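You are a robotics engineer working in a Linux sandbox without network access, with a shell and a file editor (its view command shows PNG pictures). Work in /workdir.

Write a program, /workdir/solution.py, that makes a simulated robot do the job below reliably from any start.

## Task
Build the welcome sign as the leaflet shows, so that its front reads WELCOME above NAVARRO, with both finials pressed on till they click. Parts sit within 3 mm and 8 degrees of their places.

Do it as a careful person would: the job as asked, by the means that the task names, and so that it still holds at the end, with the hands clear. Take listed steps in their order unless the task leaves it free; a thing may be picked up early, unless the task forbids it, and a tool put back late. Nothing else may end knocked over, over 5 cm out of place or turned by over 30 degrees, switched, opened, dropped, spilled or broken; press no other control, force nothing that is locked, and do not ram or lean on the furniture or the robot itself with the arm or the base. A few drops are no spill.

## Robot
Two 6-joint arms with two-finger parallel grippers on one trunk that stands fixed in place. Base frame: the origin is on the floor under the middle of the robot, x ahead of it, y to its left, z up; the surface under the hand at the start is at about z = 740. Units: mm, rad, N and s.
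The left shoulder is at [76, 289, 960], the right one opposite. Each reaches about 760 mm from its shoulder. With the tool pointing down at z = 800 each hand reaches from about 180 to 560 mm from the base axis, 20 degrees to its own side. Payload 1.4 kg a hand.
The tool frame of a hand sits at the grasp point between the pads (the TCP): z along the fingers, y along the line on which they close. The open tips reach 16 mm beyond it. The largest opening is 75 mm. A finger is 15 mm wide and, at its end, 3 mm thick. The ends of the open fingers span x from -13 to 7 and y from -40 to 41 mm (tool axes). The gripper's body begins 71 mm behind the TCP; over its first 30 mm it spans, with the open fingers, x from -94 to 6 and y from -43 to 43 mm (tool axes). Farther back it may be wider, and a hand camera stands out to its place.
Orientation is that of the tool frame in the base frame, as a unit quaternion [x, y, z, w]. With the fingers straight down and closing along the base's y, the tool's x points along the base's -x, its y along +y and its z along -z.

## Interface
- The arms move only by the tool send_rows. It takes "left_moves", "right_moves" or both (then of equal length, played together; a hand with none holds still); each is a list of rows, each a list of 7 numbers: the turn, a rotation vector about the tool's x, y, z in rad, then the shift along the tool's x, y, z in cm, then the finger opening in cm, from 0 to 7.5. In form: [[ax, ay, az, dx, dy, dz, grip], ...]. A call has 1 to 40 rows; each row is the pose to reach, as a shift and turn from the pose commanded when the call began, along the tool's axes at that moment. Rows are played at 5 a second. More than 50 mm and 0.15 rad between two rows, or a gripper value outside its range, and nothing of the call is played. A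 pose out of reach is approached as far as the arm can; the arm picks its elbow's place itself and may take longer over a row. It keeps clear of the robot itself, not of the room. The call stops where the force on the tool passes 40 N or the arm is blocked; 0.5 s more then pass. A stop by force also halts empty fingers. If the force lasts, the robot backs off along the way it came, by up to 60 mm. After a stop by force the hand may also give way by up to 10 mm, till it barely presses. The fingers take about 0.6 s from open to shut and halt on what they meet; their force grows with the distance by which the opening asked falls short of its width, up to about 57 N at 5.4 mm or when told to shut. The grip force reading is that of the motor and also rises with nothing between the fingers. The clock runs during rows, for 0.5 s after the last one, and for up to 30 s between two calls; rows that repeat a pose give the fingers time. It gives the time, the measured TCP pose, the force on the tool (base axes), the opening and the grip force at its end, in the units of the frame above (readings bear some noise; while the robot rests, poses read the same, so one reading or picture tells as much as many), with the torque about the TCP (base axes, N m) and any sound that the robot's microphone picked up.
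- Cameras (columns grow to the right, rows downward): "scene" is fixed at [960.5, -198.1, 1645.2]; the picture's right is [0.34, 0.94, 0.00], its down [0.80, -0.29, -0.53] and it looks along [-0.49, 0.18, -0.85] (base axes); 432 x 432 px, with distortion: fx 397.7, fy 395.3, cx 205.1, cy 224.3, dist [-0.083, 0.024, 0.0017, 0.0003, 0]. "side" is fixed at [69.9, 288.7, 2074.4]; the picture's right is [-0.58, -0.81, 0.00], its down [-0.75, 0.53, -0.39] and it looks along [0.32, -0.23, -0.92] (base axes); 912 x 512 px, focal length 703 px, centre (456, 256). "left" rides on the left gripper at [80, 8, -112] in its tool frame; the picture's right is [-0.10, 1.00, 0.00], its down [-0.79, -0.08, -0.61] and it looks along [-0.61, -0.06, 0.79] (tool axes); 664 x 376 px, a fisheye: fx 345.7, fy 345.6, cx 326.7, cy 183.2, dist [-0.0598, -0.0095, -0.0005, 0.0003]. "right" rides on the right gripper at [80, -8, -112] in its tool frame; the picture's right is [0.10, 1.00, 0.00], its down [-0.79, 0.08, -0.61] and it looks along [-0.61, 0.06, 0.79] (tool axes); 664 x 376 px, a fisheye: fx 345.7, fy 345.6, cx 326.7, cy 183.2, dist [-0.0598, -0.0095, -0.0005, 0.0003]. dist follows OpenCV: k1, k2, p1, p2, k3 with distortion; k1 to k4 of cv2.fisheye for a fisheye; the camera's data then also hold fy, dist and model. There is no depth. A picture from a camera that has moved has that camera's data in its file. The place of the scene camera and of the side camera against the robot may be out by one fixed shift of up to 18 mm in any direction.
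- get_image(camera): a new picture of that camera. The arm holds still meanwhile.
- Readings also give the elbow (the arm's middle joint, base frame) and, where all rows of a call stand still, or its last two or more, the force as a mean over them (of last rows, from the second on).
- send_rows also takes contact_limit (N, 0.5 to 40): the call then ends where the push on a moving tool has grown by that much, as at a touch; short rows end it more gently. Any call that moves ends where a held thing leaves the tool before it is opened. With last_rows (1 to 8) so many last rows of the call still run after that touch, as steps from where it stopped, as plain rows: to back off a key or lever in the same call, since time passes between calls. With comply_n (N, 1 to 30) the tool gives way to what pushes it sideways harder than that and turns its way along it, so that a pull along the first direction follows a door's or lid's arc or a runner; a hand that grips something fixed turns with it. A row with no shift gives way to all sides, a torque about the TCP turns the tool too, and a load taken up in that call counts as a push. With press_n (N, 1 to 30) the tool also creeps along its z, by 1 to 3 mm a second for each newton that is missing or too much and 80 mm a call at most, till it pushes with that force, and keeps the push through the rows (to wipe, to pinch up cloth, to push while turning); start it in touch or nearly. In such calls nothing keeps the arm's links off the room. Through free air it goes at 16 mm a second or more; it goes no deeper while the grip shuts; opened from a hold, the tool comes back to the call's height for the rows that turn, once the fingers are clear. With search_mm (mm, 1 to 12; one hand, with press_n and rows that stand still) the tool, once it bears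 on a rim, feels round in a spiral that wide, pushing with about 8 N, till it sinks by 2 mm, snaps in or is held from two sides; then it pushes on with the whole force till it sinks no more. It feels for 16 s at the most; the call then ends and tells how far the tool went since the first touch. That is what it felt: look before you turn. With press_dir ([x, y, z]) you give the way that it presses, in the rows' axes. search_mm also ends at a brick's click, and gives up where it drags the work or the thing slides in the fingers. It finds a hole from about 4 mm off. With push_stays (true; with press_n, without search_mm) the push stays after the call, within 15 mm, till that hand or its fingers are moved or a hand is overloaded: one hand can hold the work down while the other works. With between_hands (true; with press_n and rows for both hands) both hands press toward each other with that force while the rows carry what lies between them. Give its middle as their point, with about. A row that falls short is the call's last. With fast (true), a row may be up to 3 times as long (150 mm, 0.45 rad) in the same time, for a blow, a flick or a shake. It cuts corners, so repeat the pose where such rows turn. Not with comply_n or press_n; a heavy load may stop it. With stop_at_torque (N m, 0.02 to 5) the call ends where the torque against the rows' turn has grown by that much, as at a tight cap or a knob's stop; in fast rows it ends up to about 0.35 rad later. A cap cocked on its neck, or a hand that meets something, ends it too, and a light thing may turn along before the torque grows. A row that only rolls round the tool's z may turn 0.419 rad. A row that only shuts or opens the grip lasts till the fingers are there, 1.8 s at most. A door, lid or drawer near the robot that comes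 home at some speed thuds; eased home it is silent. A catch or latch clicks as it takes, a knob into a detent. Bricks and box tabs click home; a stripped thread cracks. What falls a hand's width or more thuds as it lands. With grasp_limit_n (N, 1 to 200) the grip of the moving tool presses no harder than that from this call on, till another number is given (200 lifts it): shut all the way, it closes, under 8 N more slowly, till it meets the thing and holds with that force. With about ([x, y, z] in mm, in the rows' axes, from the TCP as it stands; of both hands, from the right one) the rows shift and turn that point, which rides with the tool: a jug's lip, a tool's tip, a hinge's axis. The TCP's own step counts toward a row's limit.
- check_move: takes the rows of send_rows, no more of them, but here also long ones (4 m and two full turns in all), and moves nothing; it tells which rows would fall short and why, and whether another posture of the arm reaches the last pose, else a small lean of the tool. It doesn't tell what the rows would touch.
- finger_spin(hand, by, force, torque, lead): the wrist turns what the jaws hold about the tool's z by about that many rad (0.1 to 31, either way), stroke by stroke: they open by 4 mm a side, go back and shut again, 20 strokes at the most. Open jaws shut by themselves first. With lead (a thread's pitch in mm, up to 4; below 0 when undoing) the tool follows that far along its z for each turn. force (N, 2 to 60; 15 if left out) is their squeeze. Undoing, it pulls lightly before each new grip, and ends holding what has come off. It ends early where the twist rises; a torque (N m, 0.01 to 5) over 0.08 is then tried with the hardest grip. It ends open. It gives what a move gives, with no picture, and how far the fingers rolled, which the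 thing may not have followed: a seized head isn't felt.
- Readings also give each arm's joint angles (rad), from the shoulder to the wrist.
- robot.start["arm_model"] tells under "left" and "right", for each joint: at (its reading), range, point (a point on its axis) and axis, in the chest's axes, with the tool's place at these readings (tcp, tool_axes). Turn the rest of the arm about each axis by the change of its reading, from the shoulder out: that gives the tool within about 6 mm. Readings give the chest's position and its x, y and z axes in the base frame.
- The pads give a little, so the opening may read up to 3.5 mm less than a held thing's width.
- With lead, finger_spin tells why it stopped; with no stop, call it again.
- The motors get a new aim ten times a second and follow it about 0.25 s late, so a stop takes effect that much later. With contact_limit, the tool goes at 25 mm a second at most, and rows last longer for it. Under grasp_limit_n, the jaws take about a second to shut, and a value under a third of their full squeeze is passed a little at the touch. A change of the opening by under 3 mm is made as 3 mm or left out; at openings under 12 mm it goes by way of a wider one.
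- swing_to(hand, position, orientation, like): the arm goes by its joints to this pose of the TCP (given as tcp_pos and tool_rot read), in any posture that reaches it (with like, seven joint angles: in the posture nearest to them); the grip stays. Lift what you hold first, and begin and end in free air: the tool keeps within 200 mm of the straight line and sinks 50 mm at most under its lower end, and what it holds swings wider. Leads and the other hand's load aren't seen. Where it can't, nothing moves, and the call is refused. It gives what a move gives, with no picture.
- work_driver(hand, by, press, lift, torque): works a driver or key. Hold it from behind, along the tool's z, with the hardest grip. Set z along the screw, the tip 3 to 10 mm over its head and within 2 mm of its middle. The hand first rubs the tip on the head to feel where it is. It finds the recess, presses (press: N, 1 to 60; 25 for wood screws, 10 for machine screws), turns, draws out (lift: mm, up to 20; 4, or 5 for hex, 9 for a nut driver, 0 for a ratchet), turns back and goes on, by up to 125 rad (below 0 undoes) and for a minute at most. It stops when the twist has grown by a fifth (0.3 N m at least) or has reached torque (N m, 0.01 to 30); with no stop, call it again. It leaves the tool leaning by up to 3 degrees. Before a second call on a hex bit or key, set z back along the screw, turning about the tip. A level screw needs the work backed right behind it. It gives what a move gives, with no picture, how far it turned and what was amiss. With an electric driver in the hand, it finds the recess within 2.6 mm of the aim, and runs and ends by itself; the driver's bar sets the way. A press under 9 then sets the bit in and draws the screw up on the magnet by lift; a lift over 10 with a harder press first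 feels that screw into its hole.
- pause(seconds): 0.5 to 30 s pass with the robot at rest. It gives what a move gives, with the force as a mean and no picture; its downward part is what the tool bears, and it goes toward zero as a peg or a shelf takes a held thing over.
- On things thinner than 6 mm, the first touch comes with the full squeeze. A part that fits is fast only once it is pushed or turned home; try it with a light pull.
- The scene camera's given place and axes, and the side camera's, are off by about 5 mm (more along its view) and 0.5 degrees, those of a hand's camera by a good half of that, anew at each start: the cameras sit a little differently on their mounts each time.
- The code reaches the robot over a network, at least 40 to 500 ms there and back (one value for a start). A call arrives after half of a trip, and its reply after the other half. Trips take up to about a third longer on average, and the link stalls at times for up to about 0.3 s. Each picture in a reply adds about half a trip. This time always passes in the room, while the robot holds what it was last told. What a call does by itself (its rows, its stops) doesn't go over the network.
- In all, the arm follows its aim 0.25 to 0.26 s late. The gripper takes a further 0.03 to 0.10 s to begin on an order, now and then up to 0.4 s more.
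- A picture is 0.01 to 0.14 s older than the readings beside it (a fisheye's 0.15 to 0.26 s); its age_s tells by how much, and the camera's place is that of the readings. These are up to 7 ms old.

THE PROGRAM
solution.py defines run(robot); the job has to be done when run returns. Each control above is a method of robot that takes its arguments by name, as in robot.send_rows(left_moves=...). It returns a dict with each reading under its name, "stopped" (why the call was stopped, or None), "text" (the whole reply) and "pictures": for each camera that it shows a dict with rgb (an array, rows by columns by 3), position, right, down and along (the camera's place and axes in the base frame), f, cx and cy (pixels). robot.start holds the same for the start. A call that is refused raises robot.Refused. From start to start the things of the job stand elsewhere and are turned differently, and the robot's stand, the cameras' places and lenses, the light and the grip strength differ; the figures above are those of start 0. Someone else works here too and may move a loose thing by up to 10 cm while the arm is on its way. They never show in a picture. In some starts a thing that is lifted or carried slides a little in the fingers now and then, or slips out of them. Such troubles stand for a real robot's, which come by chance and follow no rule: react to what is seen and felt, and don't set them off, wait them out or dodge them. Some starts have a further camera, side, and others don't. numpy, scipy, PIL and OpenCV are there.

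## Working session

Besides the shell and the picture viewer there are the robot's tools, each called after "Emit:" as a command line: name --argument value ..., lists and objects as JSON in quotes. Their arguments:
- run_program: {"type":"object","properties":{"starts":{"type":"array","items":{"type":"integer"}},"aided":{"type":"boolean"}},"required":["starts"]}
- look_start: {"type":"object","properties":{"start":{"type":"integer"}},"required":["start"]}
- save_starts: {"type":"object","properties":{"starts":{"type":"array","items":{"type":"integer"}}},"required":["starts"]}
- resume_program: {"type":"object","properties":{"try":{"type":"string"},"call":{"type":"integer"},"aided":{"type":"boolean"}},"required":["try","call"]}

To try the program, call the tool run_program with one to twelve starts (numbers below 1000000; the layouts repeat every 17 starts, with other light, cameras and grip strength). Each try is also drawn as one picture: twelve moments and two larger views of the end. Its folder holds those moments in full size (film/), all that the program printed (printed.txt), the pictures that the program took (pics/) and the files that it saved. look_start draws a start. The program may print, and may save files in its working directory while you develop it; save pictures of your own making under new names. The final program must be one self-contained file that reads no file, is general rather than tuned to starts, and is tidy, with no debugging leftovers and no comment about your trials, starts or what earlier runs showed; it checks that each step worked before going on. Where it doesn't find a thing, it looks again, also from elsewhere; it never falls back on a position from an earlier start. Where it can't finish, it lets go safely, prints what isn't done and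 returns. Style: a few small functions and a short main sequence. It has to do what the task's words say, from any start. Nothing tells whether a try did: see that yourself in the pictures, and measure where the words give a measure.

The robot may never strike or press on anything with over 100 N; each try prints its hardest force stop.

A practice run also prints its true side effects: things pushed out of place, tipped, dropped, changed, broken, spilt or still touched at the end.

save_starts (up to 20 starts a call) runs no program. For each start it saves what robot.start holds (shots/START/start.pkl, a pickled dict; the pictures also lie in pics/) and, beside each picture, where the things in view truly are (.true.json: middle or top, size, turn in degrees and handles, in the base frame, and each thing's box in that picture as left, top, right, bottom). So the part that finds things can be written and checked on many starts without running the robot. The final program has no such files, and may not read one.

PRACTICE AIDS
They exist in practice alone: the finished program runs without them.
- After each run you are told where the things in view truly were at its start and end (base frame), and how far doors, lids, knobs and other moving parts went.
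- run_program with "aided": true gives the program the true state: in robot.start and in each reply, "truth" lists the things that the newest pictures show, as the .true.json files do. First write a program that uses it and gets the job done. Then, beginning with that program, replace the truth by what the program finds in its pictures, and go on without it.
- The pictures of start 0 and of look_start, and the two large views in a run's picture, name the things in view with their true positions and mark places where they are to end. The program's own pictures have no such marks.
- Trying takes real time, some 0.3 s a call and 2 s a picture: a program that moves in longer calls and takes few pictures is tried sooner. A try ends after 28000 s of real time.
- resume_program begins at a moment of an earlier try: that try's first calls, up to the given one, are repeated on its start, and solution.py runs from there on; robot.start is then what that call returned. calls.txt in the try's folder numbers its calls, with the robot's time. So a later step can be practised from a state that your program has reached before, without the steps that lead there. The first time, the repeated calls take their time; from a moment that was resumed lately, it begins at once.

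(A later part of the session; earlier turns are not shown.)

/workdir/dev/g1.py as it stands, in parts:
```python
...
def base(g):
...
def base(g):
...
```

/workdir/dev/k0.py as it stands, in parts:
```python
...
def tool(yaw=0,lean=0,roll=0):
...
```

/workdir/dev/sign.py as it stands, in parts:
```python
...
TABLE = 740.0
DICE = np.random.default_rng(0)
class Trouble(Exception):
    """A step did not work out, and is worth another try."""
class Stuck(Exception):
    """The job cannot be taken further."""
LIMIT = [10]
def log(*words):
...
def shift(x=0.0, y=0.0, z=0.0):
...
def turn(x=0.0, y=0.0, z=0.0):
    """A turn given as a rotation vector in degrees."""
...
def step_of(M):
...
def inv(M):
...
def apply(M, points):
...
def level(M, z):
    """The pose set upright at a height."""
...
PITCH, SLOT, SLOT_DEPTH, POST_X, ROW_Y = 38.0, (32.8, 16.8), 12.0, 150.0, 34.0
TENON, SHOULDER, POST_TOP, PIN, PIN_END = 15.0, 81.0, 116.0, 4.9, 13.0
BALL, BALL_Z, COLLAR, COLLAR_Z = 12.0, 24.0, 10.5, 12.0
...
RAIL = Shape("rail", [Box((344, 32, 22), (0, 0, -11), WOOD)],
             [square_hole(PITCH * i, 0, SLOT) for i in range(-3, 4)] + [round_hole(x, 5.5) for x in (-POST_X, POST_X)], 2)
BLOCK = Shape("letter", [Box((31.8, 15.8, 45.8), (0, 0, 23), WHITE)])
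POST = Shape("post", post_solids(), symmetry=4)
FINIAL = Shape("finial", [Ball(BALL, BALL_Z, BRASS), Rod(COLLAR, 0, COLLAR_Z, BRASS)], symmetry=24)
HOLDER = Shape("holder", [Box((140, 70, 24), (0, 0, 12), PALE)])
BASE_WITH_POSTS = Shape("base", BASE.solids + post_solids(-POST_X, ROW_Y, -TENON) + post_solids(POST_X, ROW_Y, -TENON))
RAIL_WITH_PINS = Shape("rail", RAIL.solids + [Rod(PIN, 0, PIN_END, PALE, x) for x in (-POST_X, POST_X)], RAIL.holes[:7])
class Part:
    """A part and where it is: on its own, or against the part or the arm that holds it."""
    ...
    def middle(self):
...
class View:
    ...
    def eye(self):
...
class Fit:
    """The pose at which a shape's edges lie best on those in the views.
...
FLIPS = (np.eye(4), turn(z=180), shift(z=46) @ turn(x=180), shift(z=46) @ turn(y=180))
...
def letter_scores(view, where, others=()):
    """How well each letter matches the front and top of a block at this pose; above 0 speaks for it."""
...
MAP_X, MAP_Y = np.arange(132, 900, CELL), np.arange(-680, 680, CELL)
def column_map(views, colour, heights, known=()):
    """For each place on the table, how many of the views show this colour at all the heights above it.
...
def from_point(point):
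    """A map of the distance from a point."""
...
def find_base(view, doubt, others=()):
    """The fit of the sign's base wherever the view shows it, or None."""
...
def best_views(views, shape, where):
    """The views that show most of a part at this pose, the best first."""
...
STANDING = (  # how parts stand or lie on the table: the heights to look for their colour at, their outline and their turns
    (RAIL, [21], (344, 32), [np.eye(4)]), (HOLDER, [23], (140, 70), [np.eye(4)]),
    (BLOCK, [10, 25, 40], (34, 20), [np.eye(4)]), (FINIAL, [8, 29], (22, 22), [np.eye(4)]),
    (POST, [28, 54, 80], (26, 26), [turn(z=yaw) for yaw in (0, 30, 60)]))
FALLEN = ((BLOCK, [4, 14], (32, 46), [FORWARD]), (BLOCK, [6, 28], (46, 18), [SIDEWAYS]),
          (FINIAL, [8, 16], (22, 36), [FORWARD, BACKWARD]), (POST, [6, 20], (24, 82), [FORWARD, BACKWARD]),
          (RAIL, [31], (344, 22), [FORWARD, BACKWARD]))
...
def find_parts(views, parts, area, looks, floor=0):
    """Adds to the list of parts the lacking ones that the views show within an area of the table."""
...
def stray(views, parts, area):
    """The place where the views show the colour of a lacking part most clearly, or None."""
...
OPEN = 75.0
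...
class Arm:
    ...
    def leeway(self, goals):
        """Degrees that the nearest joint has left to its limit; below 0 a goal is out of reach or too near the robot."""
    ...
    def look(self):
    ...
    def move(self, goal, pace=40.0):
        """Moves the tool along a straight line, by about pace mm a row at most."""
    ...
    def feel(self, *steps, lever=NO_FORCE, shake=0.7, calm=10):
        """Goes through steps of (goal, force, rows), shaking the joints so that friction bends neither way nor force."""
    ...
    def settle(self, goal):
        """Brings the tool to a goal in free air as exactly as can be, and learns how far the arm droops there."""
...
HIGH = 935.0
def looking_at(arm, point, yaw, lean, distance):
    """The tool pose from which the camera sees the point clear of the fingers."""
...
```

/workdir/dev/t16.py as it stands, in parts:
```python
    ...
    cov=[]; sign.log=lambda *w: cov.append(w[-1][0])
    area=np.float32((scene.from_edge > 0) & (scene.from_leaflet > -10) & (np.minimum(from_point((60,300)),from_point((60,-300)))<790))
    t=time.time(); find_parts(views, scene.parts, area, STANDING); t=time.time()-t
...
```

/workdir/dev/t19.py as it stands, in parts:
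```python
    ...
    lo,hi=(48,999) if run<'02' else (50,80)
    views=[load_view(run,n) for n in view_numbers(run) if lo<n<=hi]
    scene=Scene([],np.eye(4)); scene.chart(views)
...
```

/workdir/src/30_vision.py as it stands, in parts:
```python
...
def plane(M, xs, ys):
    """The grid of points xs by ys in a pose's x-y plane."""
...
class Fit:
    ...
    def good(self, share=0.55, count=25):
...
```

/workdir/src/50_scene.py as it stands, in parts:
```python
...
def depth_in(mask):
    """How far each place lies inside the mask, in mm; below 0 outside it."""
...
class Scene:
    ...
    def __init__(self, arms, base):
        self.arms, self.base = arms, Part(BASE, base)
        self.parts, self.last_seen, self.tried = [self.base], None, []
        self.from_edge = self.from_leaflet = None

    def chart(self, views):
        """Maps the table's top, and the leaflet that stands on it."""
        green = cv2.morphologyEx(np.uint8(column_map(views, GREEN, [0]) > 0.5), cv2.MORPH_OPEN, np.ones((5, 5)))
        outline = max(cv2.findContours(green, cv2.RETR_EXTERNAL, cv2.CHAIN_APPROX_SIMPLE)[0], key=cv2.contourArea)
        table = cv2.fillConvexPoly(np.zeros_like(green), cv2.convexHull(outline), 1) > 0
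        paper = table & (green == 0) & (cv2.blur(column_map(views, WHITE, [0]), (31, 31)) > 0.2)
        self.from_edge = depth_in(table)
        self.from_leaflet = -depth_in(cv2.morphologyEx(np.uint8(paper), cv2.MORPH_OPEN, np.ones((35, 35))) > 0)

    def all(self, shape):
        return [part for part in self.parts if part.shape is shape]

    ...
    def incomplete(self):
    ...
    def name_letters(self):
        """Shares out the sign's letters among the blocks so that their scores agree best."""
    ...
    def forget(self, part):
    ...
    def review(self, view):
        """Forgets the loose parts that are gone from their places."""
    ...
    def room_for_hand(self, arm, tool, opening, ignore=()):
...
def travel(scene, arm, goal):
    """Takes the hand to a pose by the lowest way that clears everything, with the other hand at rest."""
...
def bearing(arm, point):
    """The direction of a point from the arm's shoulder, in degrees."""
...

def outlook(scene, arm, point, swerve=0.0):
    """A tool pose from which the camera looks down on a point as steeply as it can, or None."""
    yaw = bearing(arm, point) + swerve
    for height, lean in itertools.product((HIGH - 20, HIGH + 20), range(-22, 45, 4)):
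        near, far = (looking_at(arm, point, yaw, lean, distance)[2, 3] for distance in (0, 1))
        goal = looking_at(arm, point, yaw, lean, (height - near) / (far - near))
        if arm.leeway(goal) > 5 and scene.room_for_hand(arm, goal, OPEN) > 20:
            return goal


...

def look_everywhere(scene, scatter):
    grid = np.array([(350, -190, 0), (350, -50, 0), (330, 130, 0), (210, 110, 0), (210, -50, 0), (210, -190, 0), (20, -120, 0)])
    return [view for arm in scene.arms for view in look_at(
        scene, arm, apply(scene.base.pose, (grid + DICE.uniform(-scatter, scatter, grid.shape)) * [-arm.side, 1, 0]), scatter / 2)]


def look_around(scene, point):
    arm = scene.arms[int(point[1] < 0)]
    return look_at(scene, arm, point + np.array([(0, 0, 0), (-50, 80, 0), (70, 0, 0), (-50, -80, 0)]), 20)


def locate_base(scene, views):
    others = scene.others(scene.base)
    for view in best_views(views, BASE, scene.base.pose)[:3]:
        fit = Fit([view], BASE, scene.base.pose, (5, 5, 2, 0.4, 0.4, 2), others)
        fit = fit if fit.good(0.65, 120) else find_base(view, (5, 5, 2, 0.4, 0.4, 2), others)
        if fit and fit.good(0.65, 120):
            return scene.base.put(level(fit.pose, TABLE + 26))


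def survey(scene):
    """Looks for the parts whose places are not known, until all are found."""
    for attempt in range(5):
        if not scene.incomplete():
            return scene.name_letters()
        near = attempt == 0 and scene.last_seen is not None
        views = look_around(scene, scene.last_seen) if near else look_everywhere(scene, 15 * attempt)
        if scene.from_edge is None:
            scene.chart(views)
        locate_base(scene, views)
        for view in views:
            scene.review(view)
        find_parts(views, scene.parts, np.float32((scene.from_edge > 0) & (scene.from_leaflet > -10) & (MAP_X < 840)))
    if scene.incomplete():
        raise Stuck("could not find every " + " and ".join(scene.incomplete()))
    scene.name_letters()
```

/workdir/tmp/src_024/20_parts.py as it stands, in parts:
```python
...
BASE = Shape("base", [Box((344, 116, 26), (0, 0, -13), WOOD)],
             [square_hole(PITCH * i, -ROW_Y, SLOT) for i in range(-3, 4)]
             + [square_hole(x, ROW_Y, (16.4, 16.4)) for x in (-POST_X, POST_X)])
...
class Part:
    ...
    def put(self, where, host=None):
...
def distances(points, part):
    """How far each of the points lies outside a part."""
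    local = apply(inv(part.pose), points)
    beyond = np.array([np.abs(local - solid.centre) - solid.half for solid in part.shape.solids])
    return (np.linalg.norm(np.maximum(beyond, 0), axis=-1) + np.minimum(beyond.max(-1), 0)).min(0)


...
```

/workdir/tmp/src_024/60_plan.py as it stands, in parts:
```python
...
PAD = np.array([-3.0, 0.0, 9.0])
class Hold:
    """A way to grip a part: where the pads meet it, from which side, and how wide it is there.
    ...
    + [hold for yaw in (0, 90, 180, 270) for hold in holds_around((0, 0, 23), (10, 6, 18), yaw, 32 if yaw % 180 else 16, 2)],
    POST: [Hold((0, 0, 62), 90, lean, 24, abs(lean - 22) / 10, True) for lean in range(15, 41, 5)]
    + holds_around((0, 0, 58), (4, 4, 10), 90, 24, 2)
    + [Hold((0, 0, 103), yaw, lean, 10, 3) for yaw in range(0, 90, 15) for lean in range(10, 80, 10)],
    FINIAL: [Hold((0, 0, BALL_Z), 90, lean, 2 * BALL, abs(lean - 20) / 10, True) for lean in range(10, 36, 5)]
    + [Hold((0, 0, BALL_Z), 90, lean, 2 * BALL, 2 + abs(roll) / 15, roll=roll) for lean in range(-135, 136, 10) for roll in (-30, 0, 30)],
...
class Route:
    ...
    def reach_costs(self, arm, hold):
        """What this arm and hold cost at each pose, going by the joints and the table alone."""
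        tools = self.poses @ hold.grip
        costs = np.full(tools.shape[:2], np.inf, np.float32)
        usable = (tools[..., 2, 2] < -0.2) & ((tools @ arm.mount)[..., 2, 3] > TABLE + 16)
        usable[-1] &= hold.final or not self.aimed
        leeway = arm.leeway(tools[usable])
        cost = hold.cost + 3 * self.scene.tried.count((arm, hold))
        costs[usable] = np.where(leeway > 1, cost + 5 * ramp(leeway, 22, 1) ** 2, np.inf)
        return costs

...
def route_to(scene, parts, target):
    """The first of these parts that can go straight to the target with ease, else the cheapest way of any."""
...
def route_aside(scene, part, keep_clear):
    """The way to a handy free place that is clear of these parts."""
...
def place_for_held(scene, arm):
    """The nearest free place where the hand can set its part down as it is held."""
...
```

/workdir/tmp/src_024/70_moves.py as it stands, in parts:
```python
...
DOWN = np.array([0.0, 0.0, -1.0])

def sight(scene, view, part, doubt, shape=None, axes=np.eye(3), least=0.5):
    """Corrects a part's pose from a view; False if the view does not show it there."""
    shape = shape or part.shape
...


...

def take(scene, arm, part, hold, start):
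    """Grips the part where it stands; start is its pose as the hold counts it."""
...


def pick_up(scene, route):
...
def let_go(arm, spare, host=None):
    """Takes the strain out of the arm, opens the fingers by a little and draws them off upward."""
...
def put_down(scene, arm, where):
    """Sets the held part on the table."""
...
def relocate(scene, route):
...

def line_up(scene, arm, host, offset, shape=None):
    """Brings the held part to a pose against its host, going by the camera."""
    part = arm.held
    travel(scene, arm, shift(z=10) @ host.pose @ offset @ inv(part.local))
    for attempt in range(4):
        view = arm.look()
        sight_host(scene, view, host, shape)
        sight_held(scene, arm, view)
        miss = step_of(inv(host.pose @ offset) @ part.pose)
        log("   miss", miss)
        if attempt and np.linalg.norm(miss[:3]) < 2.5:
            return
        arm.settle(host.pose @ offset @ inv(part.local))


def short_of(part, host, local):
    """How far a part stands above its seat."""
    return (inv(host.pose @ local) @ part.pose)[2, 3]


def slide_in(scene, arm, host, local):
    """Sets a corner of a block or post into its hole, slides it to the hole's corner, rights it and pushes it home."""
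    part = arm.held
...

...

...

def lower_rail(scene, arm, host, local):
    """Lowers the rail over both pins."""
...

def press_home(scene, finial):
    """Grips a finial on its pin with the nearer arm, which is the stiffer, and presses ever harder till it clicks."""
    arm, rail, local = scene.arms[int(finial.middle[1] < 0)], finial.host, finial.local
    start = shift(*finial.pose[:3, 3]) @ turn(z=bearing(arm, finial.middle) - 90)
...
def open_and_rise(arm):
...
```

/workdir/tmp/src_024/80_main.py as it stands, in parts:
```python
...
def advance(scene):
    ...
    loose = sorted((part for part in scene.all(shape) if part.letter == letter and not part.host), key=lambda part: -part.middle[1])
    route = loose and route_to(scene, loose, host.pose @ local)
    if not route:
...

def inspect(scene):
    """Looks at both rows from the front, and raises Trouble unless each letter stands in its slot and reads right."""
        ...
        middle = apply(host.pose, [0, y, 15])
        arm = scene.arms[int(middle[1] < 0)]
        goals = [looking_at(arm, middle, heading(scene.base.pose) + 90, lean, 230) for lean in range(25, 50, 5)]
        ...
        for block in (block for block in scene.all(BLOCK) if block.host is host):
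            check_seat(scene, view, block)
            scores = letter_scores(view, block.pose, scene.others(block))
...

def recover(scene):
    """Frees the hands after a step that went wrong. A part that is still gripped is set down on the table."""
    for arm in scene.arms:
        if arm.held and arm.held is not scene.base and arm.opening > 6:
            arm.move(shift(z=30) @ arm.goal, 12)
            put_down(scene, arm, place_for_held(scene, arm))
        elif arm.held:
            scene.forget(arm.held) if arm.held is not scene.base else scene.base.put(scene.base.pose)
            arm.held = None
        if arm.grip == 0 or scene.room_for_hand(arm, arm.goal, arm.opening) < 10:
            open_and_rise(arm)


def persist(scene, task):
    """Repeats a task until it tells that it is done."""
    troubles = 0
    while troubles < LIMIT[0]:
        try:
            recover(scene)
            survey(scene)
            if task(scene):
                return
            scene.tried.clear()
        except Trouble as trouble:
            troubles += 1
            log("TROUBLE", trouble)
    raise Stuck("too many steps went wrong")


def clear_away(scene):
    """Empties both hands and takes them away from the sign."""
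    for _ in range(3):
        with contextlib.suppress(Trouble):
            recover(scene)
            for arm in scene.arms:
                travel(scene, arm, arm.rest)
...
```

View /workdir/tmp/a.png

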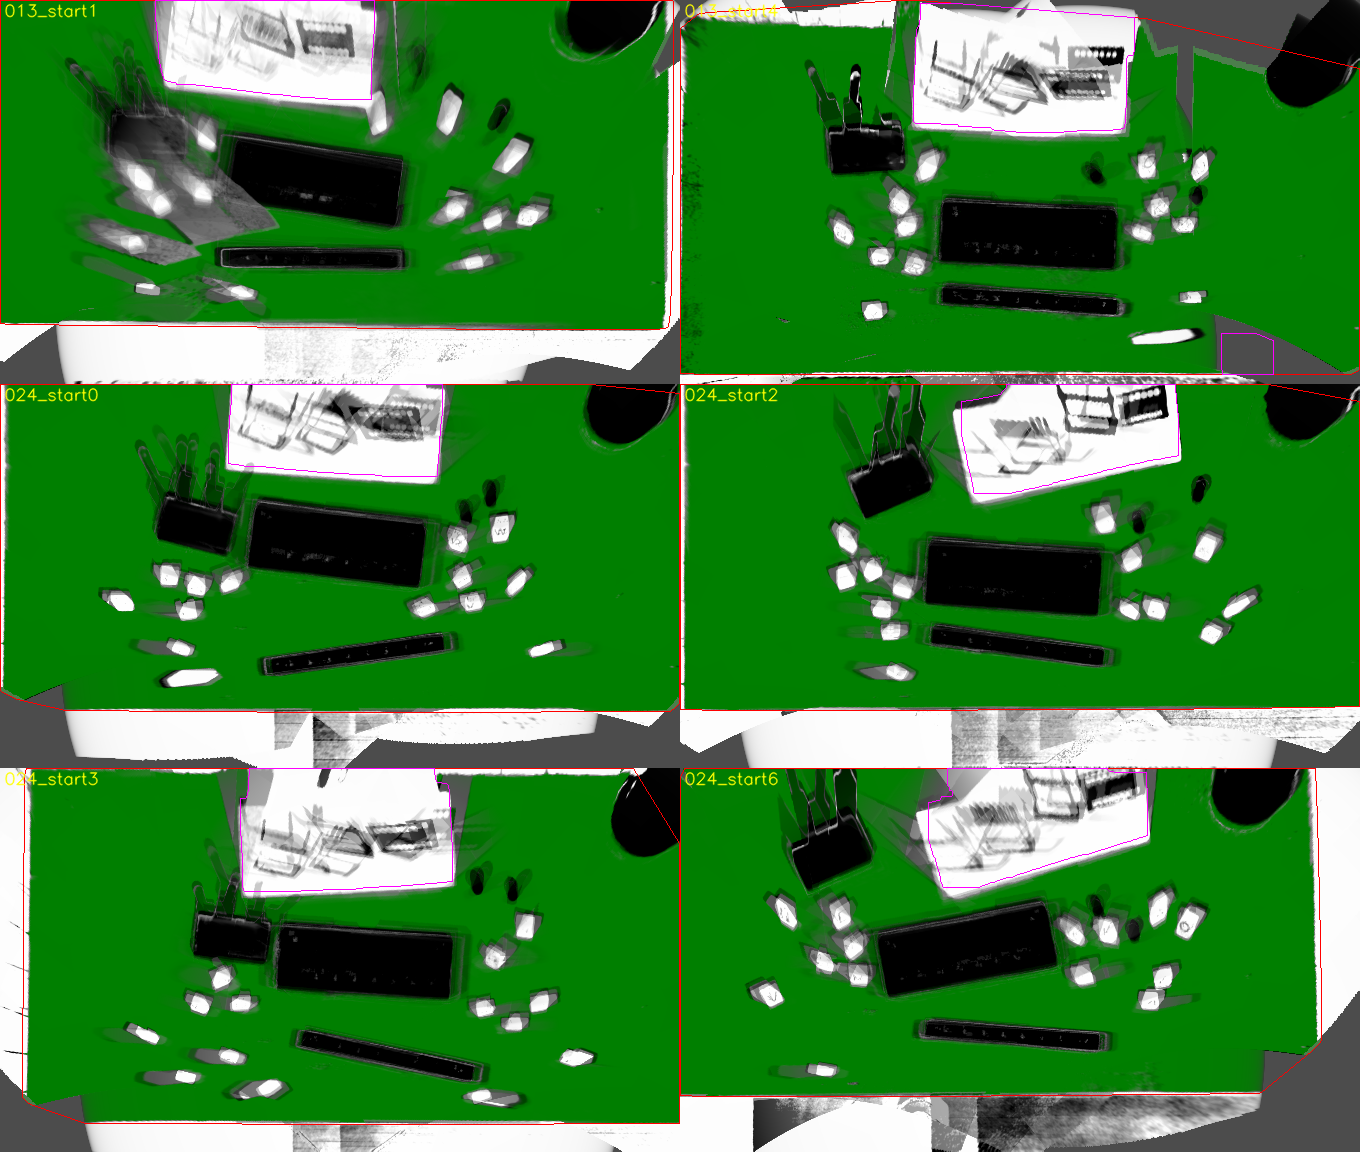

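```bash
cd /workdir; cat > dev/ed.py <<'EOF'
def sub(f,a,b,n=1):
    s=open('/workdir/src/'+f).read(); assert s.count(a)>=1,(f,a); assert n==0 or s.count(a)==n,(f,a,s.count(a)); open('/workdir/src/'+f,'w').write(s.replace(a,b))
def between(f,a,b,new):
    s=open('/workdir/src/'+f).read(); i=s.index(a); j=s.index(b,i) if b else len(s); open('/workdir/src/'+f,'w').write(s[:i]+new+s[j:])
EOF
cd dev; python3 - <<'EOF'
from ed import *
between('50_scene.py','        paper = table &','    def all(','''        paper = table & (green == 0) & (cv2.blur(column_map(views, WHITE, [0]), (31, 31)) > 0.33)
        self.from_edge = depth_in(table)
        self.from_leaflet = -depth_in((green == 0) & (depth_in(depth_in(paper) > 35) > -52))
        reach = np.min([from_point((60, 300 * arm_side)) for arm_side in (-1, 1)], axis=0)
        self.area = np.float32((self.from_edge > 5) & (self.from_leaflet > 12) & (reach < 800))

''')
sub('50_scene.py','self.from_edge = self.from_leaflet = None','self.from_edge = self.from_leaflet = self.area = None')
sub('50_scene.py','''    def all(self, shape):''','''    def nearer_arm(self, point):
        return self.arms[int(point[1] < 0)]

    def all(self, shape):''')
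between('50_scene.py','def outlook','def look_everywhere','''def outlook(scene, arm, point, swerve, height):
    """A tool pose from which the camera looks down on a point as steeply as it can, or None."""
    yaw = bearing(arm, point) + swerve
    for outward, rise, lean in itertools.product((0, 30, 60, 100), (0, 35, 70), range(-22, 45, 4)):
        near, far = (looking_at(arm, point + [outward, 0, 0], yaw, lean, distance) for distance in (0, 1))
        goal = near + (far - near) * (height + rise - near[2, 3]) / (far - near)[2, 3]
        if arm.leeway(goal) > 5 and scene.room_for_hand(arm, goal, OPEN) > 20:
            return goal


def look_at(scene, arm, points, swerves=(0,), height=HIGH - 20):
    """Views of these points on the table, each from these sides, with the fingers wide open."""
    views, arm.grip = [], OPEN
    for point, swerve in itertools.product(points, swerves):
        goal = outlook(scene, arm, np.array([*point[:2], TABLE + 10]), swerve, height)
        if goal is not None:
            travel(scene, arm, goal)
            views.append(arm.look())
    return views


''')
between('50_scene.py','def look_everywhere',None,'''def look_everywhere(scene, scatter):
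    grid = np.array([(350, -190, 0), (350, -50, 0), (330, 130, 0), (210, 110, 0), (210, -50, 0), (210, -190, 0), (20, -120, 0)])
    return [view for arm in scene.arms for view in look_at(
        scene, arm, apply(scene.base.pose, (grid + DICE.uniform(-scatter, scatter, grid.shape)) * [-arm.side, 1, 0]),
        [DICE.uniform(-scatter, scatter) / 2])]


def look_around(scene, point):
    return look_at(scene, scene.nearer_arm(point), point + np.array([(0, 0, 0), (-50, 80, 0), (70, 0, 0), (-50, -80, 0)]))


def locate_base(scene, views):
    others = scene.others(scene.base)
    for view in best_views(views, BASE, scene.base.pose)[:3]:
        fit = Fit([view], BASE, scene.base.pose, (5, 5, 2, 0.4, 0.4, 2), others)
        fit = fit if fit.good(0.65, 120) else find_base(view, (5, 5, 2, 0.4, 0.4, 2), others)
        if fit and fit.good(0.65, 120):
            return scene.base.put(level(fit.pose, TABLE + 26))


def look_into(scene, spot):
    """Looks closely at a place where a part seems to be: standing or fallen, on the table or on the base."""
    log("stray", spot)
    views = look_at(scene, scene.nearer_arm(spot), [spot], (-25, 0, 25), TABLE + 110)
    on_base = distances(plane(shift(z=TABLE + 13), MAP_X, MAP_Y), scene.base) < 0
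    for floor, area in ((0, ~on_base), (26, on_base)):
        if (area & (from_point(spot) < 60)).any():
            find_parts(views, scene.parts, scene.area * area * (from_point(spot) < 200), STANDING + FALLEN, floor)


def survey(scene):
    """Looks for the parts whose places are not known, until all are found."""
    for attempt in range(5):
        if not scene.incomplete():
            break
        near = attempt == 0 and scene.last_seen is not None
        views = look_around(scene, scene.last_seen) if near else look_everywhere(scene, 15 * attempt)
        if scene.area is None:
            scene.chart(views)
        locate_base(scene, views)
        for view in views:
            scene.review(view)
        area = scene.area.copy()
        find_parts(views, scene.parts, area, STANDING)
        for _ in range(6):
            spot = stray(views, scene.parts, area)
            if spot is not None:
                look_into(scene, spot)
                area[from_point(spot) < 45] = 0
    if scene.incomplete():
        raise Stuck("could not find every " + " and ".join(scene.incomplete()))
    scene.name_letters()
''')
sub('20_parts.py','''    local = apply(inv(part.pose), points)
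    beyond''','''    local = apply(inv(part.pose), points)
    beyond''')
EOF
bash build.sh; python3 - <<'EOF'
s=open('/workdir/dev/t16.py').read()
s=s.replace("    views=[load","    if run<'02': lo=n0\n    views=[load").replace("area=np.float32((scene.from_edge > 0) & (scene.from_leaflet > -10) & (np.minimum(from_point((60,300)),from_point((60,-300)))<790))","area=scene.area")
open('/workdir/dev/t16.py','w').write(s)
EOF
python3 t16.py 013_start{0,1,3,4,5,6} 024_start{0,1,2,3,5,6};  python3 t19.py 013_start4 024_start{0,1,2,3,6}
```

```text
013_start0 6s [] 14 [0.92 0.95 0.96 0.96]
013_start1 7s ['letter'] 13 [0.93 0.94 0.97 0.98] [318 374] [ 560 -656] [ 428 -654] [ 320 -652] [ 500 -654] [ 614 -656] [ 262 -650] [ 756 -656]
013_start3 6s [] 14 [0.8  0.94 0.97 0.99]
013_start4 6s ['letter'] 12 [0.9  0.91 0.92 0.93] [ 222 -276] [ 230 -330] [ 302 -352] [736 678] [850 296] [850 350] [678 678] [748 330]
013_start5 5s [] 14 [0.95 0.96 0.96 0.98]
013_start6 6s [] 14 [0.82 0.93 0.94 0.95]
024_start0 6s [] 14 [0.86 0.91 0.93 0.94]
024_start1 6s ['letter'] 13 [0.92 0.95 0.96 0.98] [320 382] [ 768 -648] [ 532 -648] [ 372 -648] [502 362] [ 674 -648] [ 594 -648] [ 468 -648]
024_start2 7s [] 14 [0.84 0.85 0.86 0.96]
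024_start3 6s ['letter'] 11 [0.52 0.68 0.94 0.97] [280 306] [ 242 -278] [364 384] [682 620] [ 232 -332] [628 620] [540 620] [390 622]
024_start5 6s [] 14 [0.91 0.96 0.97 0.97]
024_start6 7s ['letter'] 13 [0.77 0.86 0.94 0.95] [504 384] [ 584 -174] [ 748 -586] [ 562 -590] [ 468 -294] [ 802 -584] [ 640 -588] [ 488 -592]
```

View /workdir/tmp/a.png

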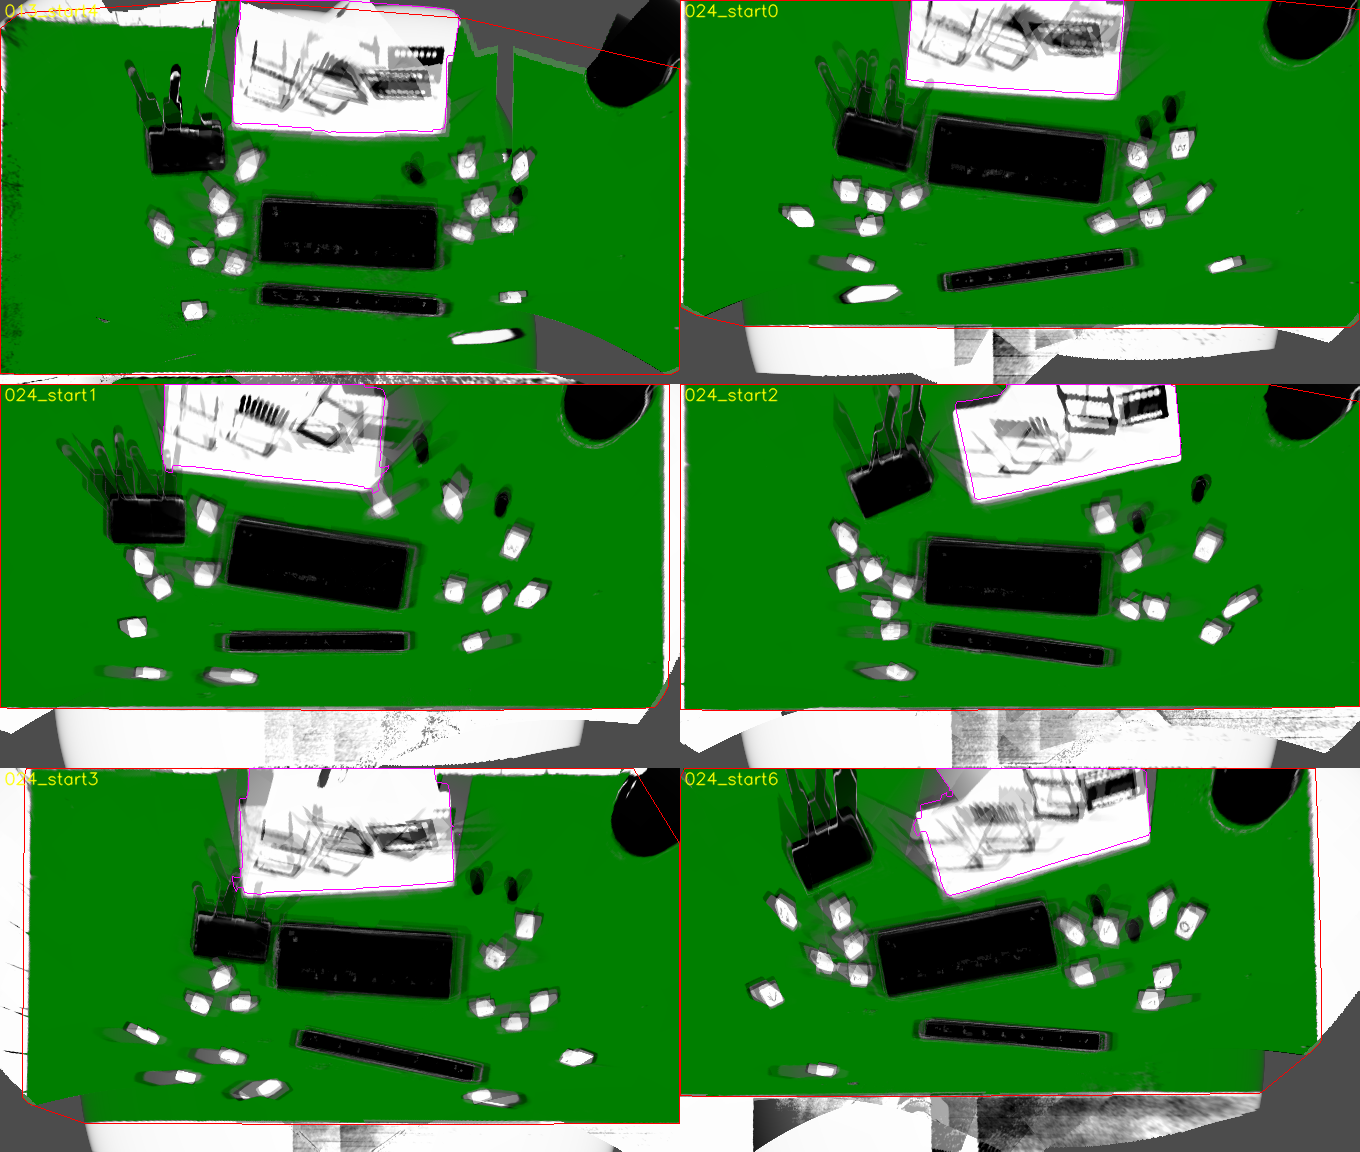

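```bash
cd /workdir/dev; python3 - <<'EOF'
from ed import *
sub('50_scene.py','(self.from_edge > 5)','(self.from_edge > 14)')
# planner
sub('60_plan.py','''    POST: [Hold((0, 0, 62), 90, lean, 24, abs(lean - 22) / 10, True) for lean in range(15, 41, 5)]''','''    POST: [Hold((0, 0, 58), 90, lean, 24, abs(lean - 19) / 4 + 25 * (lean > 25), True) for lean in range(15, 36, 5)]''')
sub('60_plan.py','''    FINIAL: [Hold((0, 0, BALL_Z), 90, lean, 2 * BALL, abs(lean - 20) / 10, True) for lean in range(10, 36, 5)]''','''    FINIAL: [Hold((0, 0, BALL_Z), 90, lean, 2 * BALL, abs(lean - 20) / 5, True) for lean in range(10, 36, 5)]''')
sub('60_plan.py','''        usable[-1] &= hold.final or not self.aimed
''','''        if self.aimed:  # the sign's ends are too far off for the other hand to work at
            usable[-1] &= hold.final and (self.part.shape in (BLOCK, RAIL, BASE) or arm is self.scene.nearer_arm(self.poses[-1, 0, :3, 3]))
''')

between('70_moves.py','def sight(','def take(','''def sight(scene, view, part, doubt, shape=None, axes=np.eye(3), guesses=()):
    """Corrects a part's pose from a view; False if the view does not show it there, nor at one of the further guesses."""
    shape = shape or part.shape
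    others = [other for other in scene.others(part) if not (other.shape is POST and shape is not part.shape)]
    best = Fit([view], shape, part.pose, doubt, others, axes)
    for i, guess in enumerate([part.pose, *guesses]):
        fit = Fit([view], shape, guess, np.multiply(doubt, 2.5), others, axes) if i == 0 or not best.good(0.68, 18) else best
        best = fit if fit.good(best.share * (best.count >= 18) + 0.07, 18) else best
    log("   sight", part, step_of(inv(part.pose) @ best.pose), best.share, best.count)
    if best.good(0.5, 18):
        part.put(best.pose, part.host)
    return best.good(0.5, 18)


def sight_held(scene, arm, view):
    """Corrects the held part's pose in the hand, where it may have slid or turned."""
    slides = [view.tool @ shift(*PAD) @ turn(y=angle) @ shift(*[0, 0, slide] - PAD) @ arm.held.local
              for angle in (0, 12, -12, 24, -24, 36, -36, 50, -50) for slide in (0, 8)]
    if not sight(scene, view, arm.held, (2, 0.5, 2, 0.6, 2.5, 0.6), axes=view.tool[:3, :3], guesses=slides[1:]):
        raise Trouble(f"the {arm.held} is not seen in the hand")


def sight_host(scene, view, host, shape=None):
    """Corrects the pose of the sign, going by its base or by the rail on it."""
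    base, local = scene.base, host.local
    base.put(level(base.pose, TABLE + 26))
    if not sight(scene, view, host, (3, 3, 2, 0.4, 0.4, 1), shape):
        raise Trouble(f"the {host} is not where it was")
    if host is not base:
        base.put(host.pose @ inv(local))
        host.local = local


def find_again(scene, view, part):
    """Makes sure of a part, and of a block's letter, from close by."""
    if part is scene.base or part.host:
        return sight_host(scene, view, part.host or part)
    if not sight(scene, view, part, (4, 4, 2, 0.5, 0.5, 2 if part.shape is RAIL else 7)):
        scene.forget(part)
        raise Trouble(f"the {part} is not where it was")
    if part.shape is BLOCK:
        letter, scores = part.letter, np.array([letter_scores(view, part.pose @ flip, scene.others(part)) for flip in FLIPS])
        if scores.max() > max(scores[0].max(), 0) + 0.2:
            scene.forget(part)
            raise Trouble(f"the {part} is the other way round")
        part.scores = part.scores + scores[0]
        scene.name_letters()
        if part.letter != letter:
            raise Trouble(f"the {letter} reads {part.letter} from close by")
    scene.review(view)


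''')

between('70_moves.py','def line_up','def slide_in','''def line_up(scene, arm, host, offset, shape=None):
    """Brings the held part to a pose against its host, going by the camera."""
    part = arm.held
    travel(scene, arm, shift(z=10) @ host.pose @ offset @ inv(part.local))
    for attempt in range(4):
        view = arm.look()
        sight_held(scene, arm, view)
        sight_host(scene, view, host, shape)
        miss = step_of(inv(host.pose @ offset) @ part.pose)
        log("   miss", miss)
        if attempt and np.linalg.norm(miss[:3] * [1, 1, 0.8]) < 2.5:
            return
        arm.settle(host.pose @ offset @ inv(part.local))


def short_of(part, seat):
    """How far a part, or the higher end of the rail, stands above its seat."""
    ends = np.array([(-POST_X, 0, 0), (POST_X, 0, 0)]) * (part.shape is RAIL)
    return apply(inv(seat) @ part.pose, ends)[:, 2].max()


''')
between('70_moves.py','def lower_rail','def press_home','''def lower_over(scene, arm, host, local):
    """Lowers the rail or a finial onto the pins, feels round in a spiral for the way on, and lets it sink."""
    part, rail = arm.held, arm.held.shape is RAIL
    top = PIN_END + (22 if rail else 2)

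    def step(offset, push, rows):
        return host.pose @ local @ offset @ inv(part.local), push * DOWN, rows

    line_up(scene, arm, host, local @ shift(z=top + 7), BASE_WITH_POSTS if rail else RAIL_WITH_PINS)
    spiral = [shift(4.5 * t * np.cos(17 * t), 4.5 * t * np.sin(17 * t), top - 3 - 2 * t) @ turn(z=1.6 * t * np.sin(27 * t) * rail)
              for t in np.linspace(0, 1, 34)]
    arm.feel(step(spiral[0], 1, 7), *(step(offset, 1, 1) for offset in spiral), step(shift(z=top - 9), 1, 4), calm=4)
    log("   on pins", step_of(inv(host.pose @ local) @ part.pose))
    if short_of(part, host.pose @ local) < top - 4:
        arm.feel(step(shift(z=0 if rail else 2), 3, 14 if rail else 3), calm=5)


SEATING = {  # the way in, how far the part may stop short, and how far the fingers have room to open
    BLOCK: (slide_in, 3, 5.5), POST: (slide_in, 3, 12), RAIL: (lower_over, 4, 14), FINIAL: (lower_over, 6.5, 10)}


def seat(scene, arm, host, local, turned):
    """Puts the held part, turned that way, into its place in the sign, lets go and checks that it sits there."""
    part = arm.held
    way_in, short, spare = SEATING[part.shape]
    for attempt in range(4):
        way_in(scene, arm, host, local @ shift(*DICE.normal(size=2) * 0.5 * attempt) @ turned)
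        log("   seated?", step_of(inv(host.pose @ local @ turned) @ part.pose))
        if short_of(part, host.pose @ local) < short:
            part.put(host.pose @ local @ turned, arm)
            let_go(arm, spare, host)
            part.local = local
            return check_seat(scene, arm.look(), part, 5) if part.shape is not FINIAL else None
        arm.move(shift(z=25) @ arm.pose, 10)
    raise Trouble(f"the {part} does not go into its place")


def check_seat(scene, view, part, allowed):
    """Raises Trouble, and counts the part as loose, unless the view shows it in its place within so many mm."""
    local = part.local
    sight_host(scene, view, part.host)
    if not sight(scene, view, part, (1.5, 1.5, 2, 2, 2, 2)):
        scene.forget(part)
        raise Trouble(f"the {part} is not in its place")
    miss = step_of(inv(local) @ part.local)
    log("   sits", part, miss)
    if abs(miss[2]) > allowed or np.abs(miss[3:5]).max() > 7:
        part.put(part.pose)
        raise Trouble(f"the {part} does not sit right")
    part.local = local


''')
sub('70_moves.py','scene.arms[int(finial.middle[1] < 0)]','scene.nearer_arm(finial.middle)')
sub('80_main.py','scene.arms[int(middle[1] < 0)]','scene.nearer_arm(middle)')
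sub('80_main.py','check_seat(scene, view, block)','check_seat(scene, view, block, 3)')
between('80_main.py','    route = loose and','def inspect','''    route = route_to(scene, loose, host.pose @ local)
    if not route:
        return make_room(scene, loose[0])
    if not route.arrives:
        return relocate(scene, route)
    pick_up(scene, route)
    seat(scene, route.arm, host, local, inv(host.pose @ local) @ route.end)


def make_room(scene, part):
    """Moves a neighbour away from a part that no hand can take; if that cannot be, the part is looked for anew."""
    loose = [other for other in scene.others(part, scene.base) if not other.host and other.shape is not HOLDER]
    gaps = {other: distances(apply(part.pose, part.shape.points), other).min() for other in loose}
    for other in sorted((other for other in loose if gaps[other] < 60), key=gaps.get):
        route = route_aside(scene, other, [Part(BASE, level(part.pose, TABLE))])
        if route:
            return relocate(scene, route)
    scene.forget(part)
    raise Trouble(f"no hand can bring the {part} to its place")


''')
between('80_main.py','def recover','def clear_away','''def recover(scene):
    """Frees the hands after a step that went wrong. A part that is still gripped is set down on the table."""
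    for arm in scene.arms:
        if arm.held is scene.base:
            arm.held = scene.base.put(scene.base.pose)
        if arm.held:
            arm.move(shift(z=30) @ arm.goal, 12)
            if arm.opening > 6:
                put_down(scene, arm, place_for_held(scene, arm))
            else:
                arm.held = scene.forget(arm.held)
        if arm.grip == 0 or scene.room_for_hand(arm, arm.goal, arm.opening) < 10:
            open_and_rise(arm)


def persist(scene, task):
    """Repeats a task until it tells that it is done."""
    troubles, shaken = 0, False
    while troubles < LIMIT[0]:
        try:
            if shaken:
                recover(scene)
                locate_base(scene, look_at(scene, scene.nearer_arm(scene.base.middle), [scene.base.middle]))
            shaken = False
            survey(scene)
            if task(scene):
                return
            scene.tried.clear()
        except Trouble as trouble:
            troubles, shaken = troubles + 1, True
            log("TROUBLE", trouble)
    raise Stuck("too many steps went wrong")


''')
EOF
bash build.sh; cp full.py ../solution.py; python3 -c "import sign"
```

```text
(no output)
```

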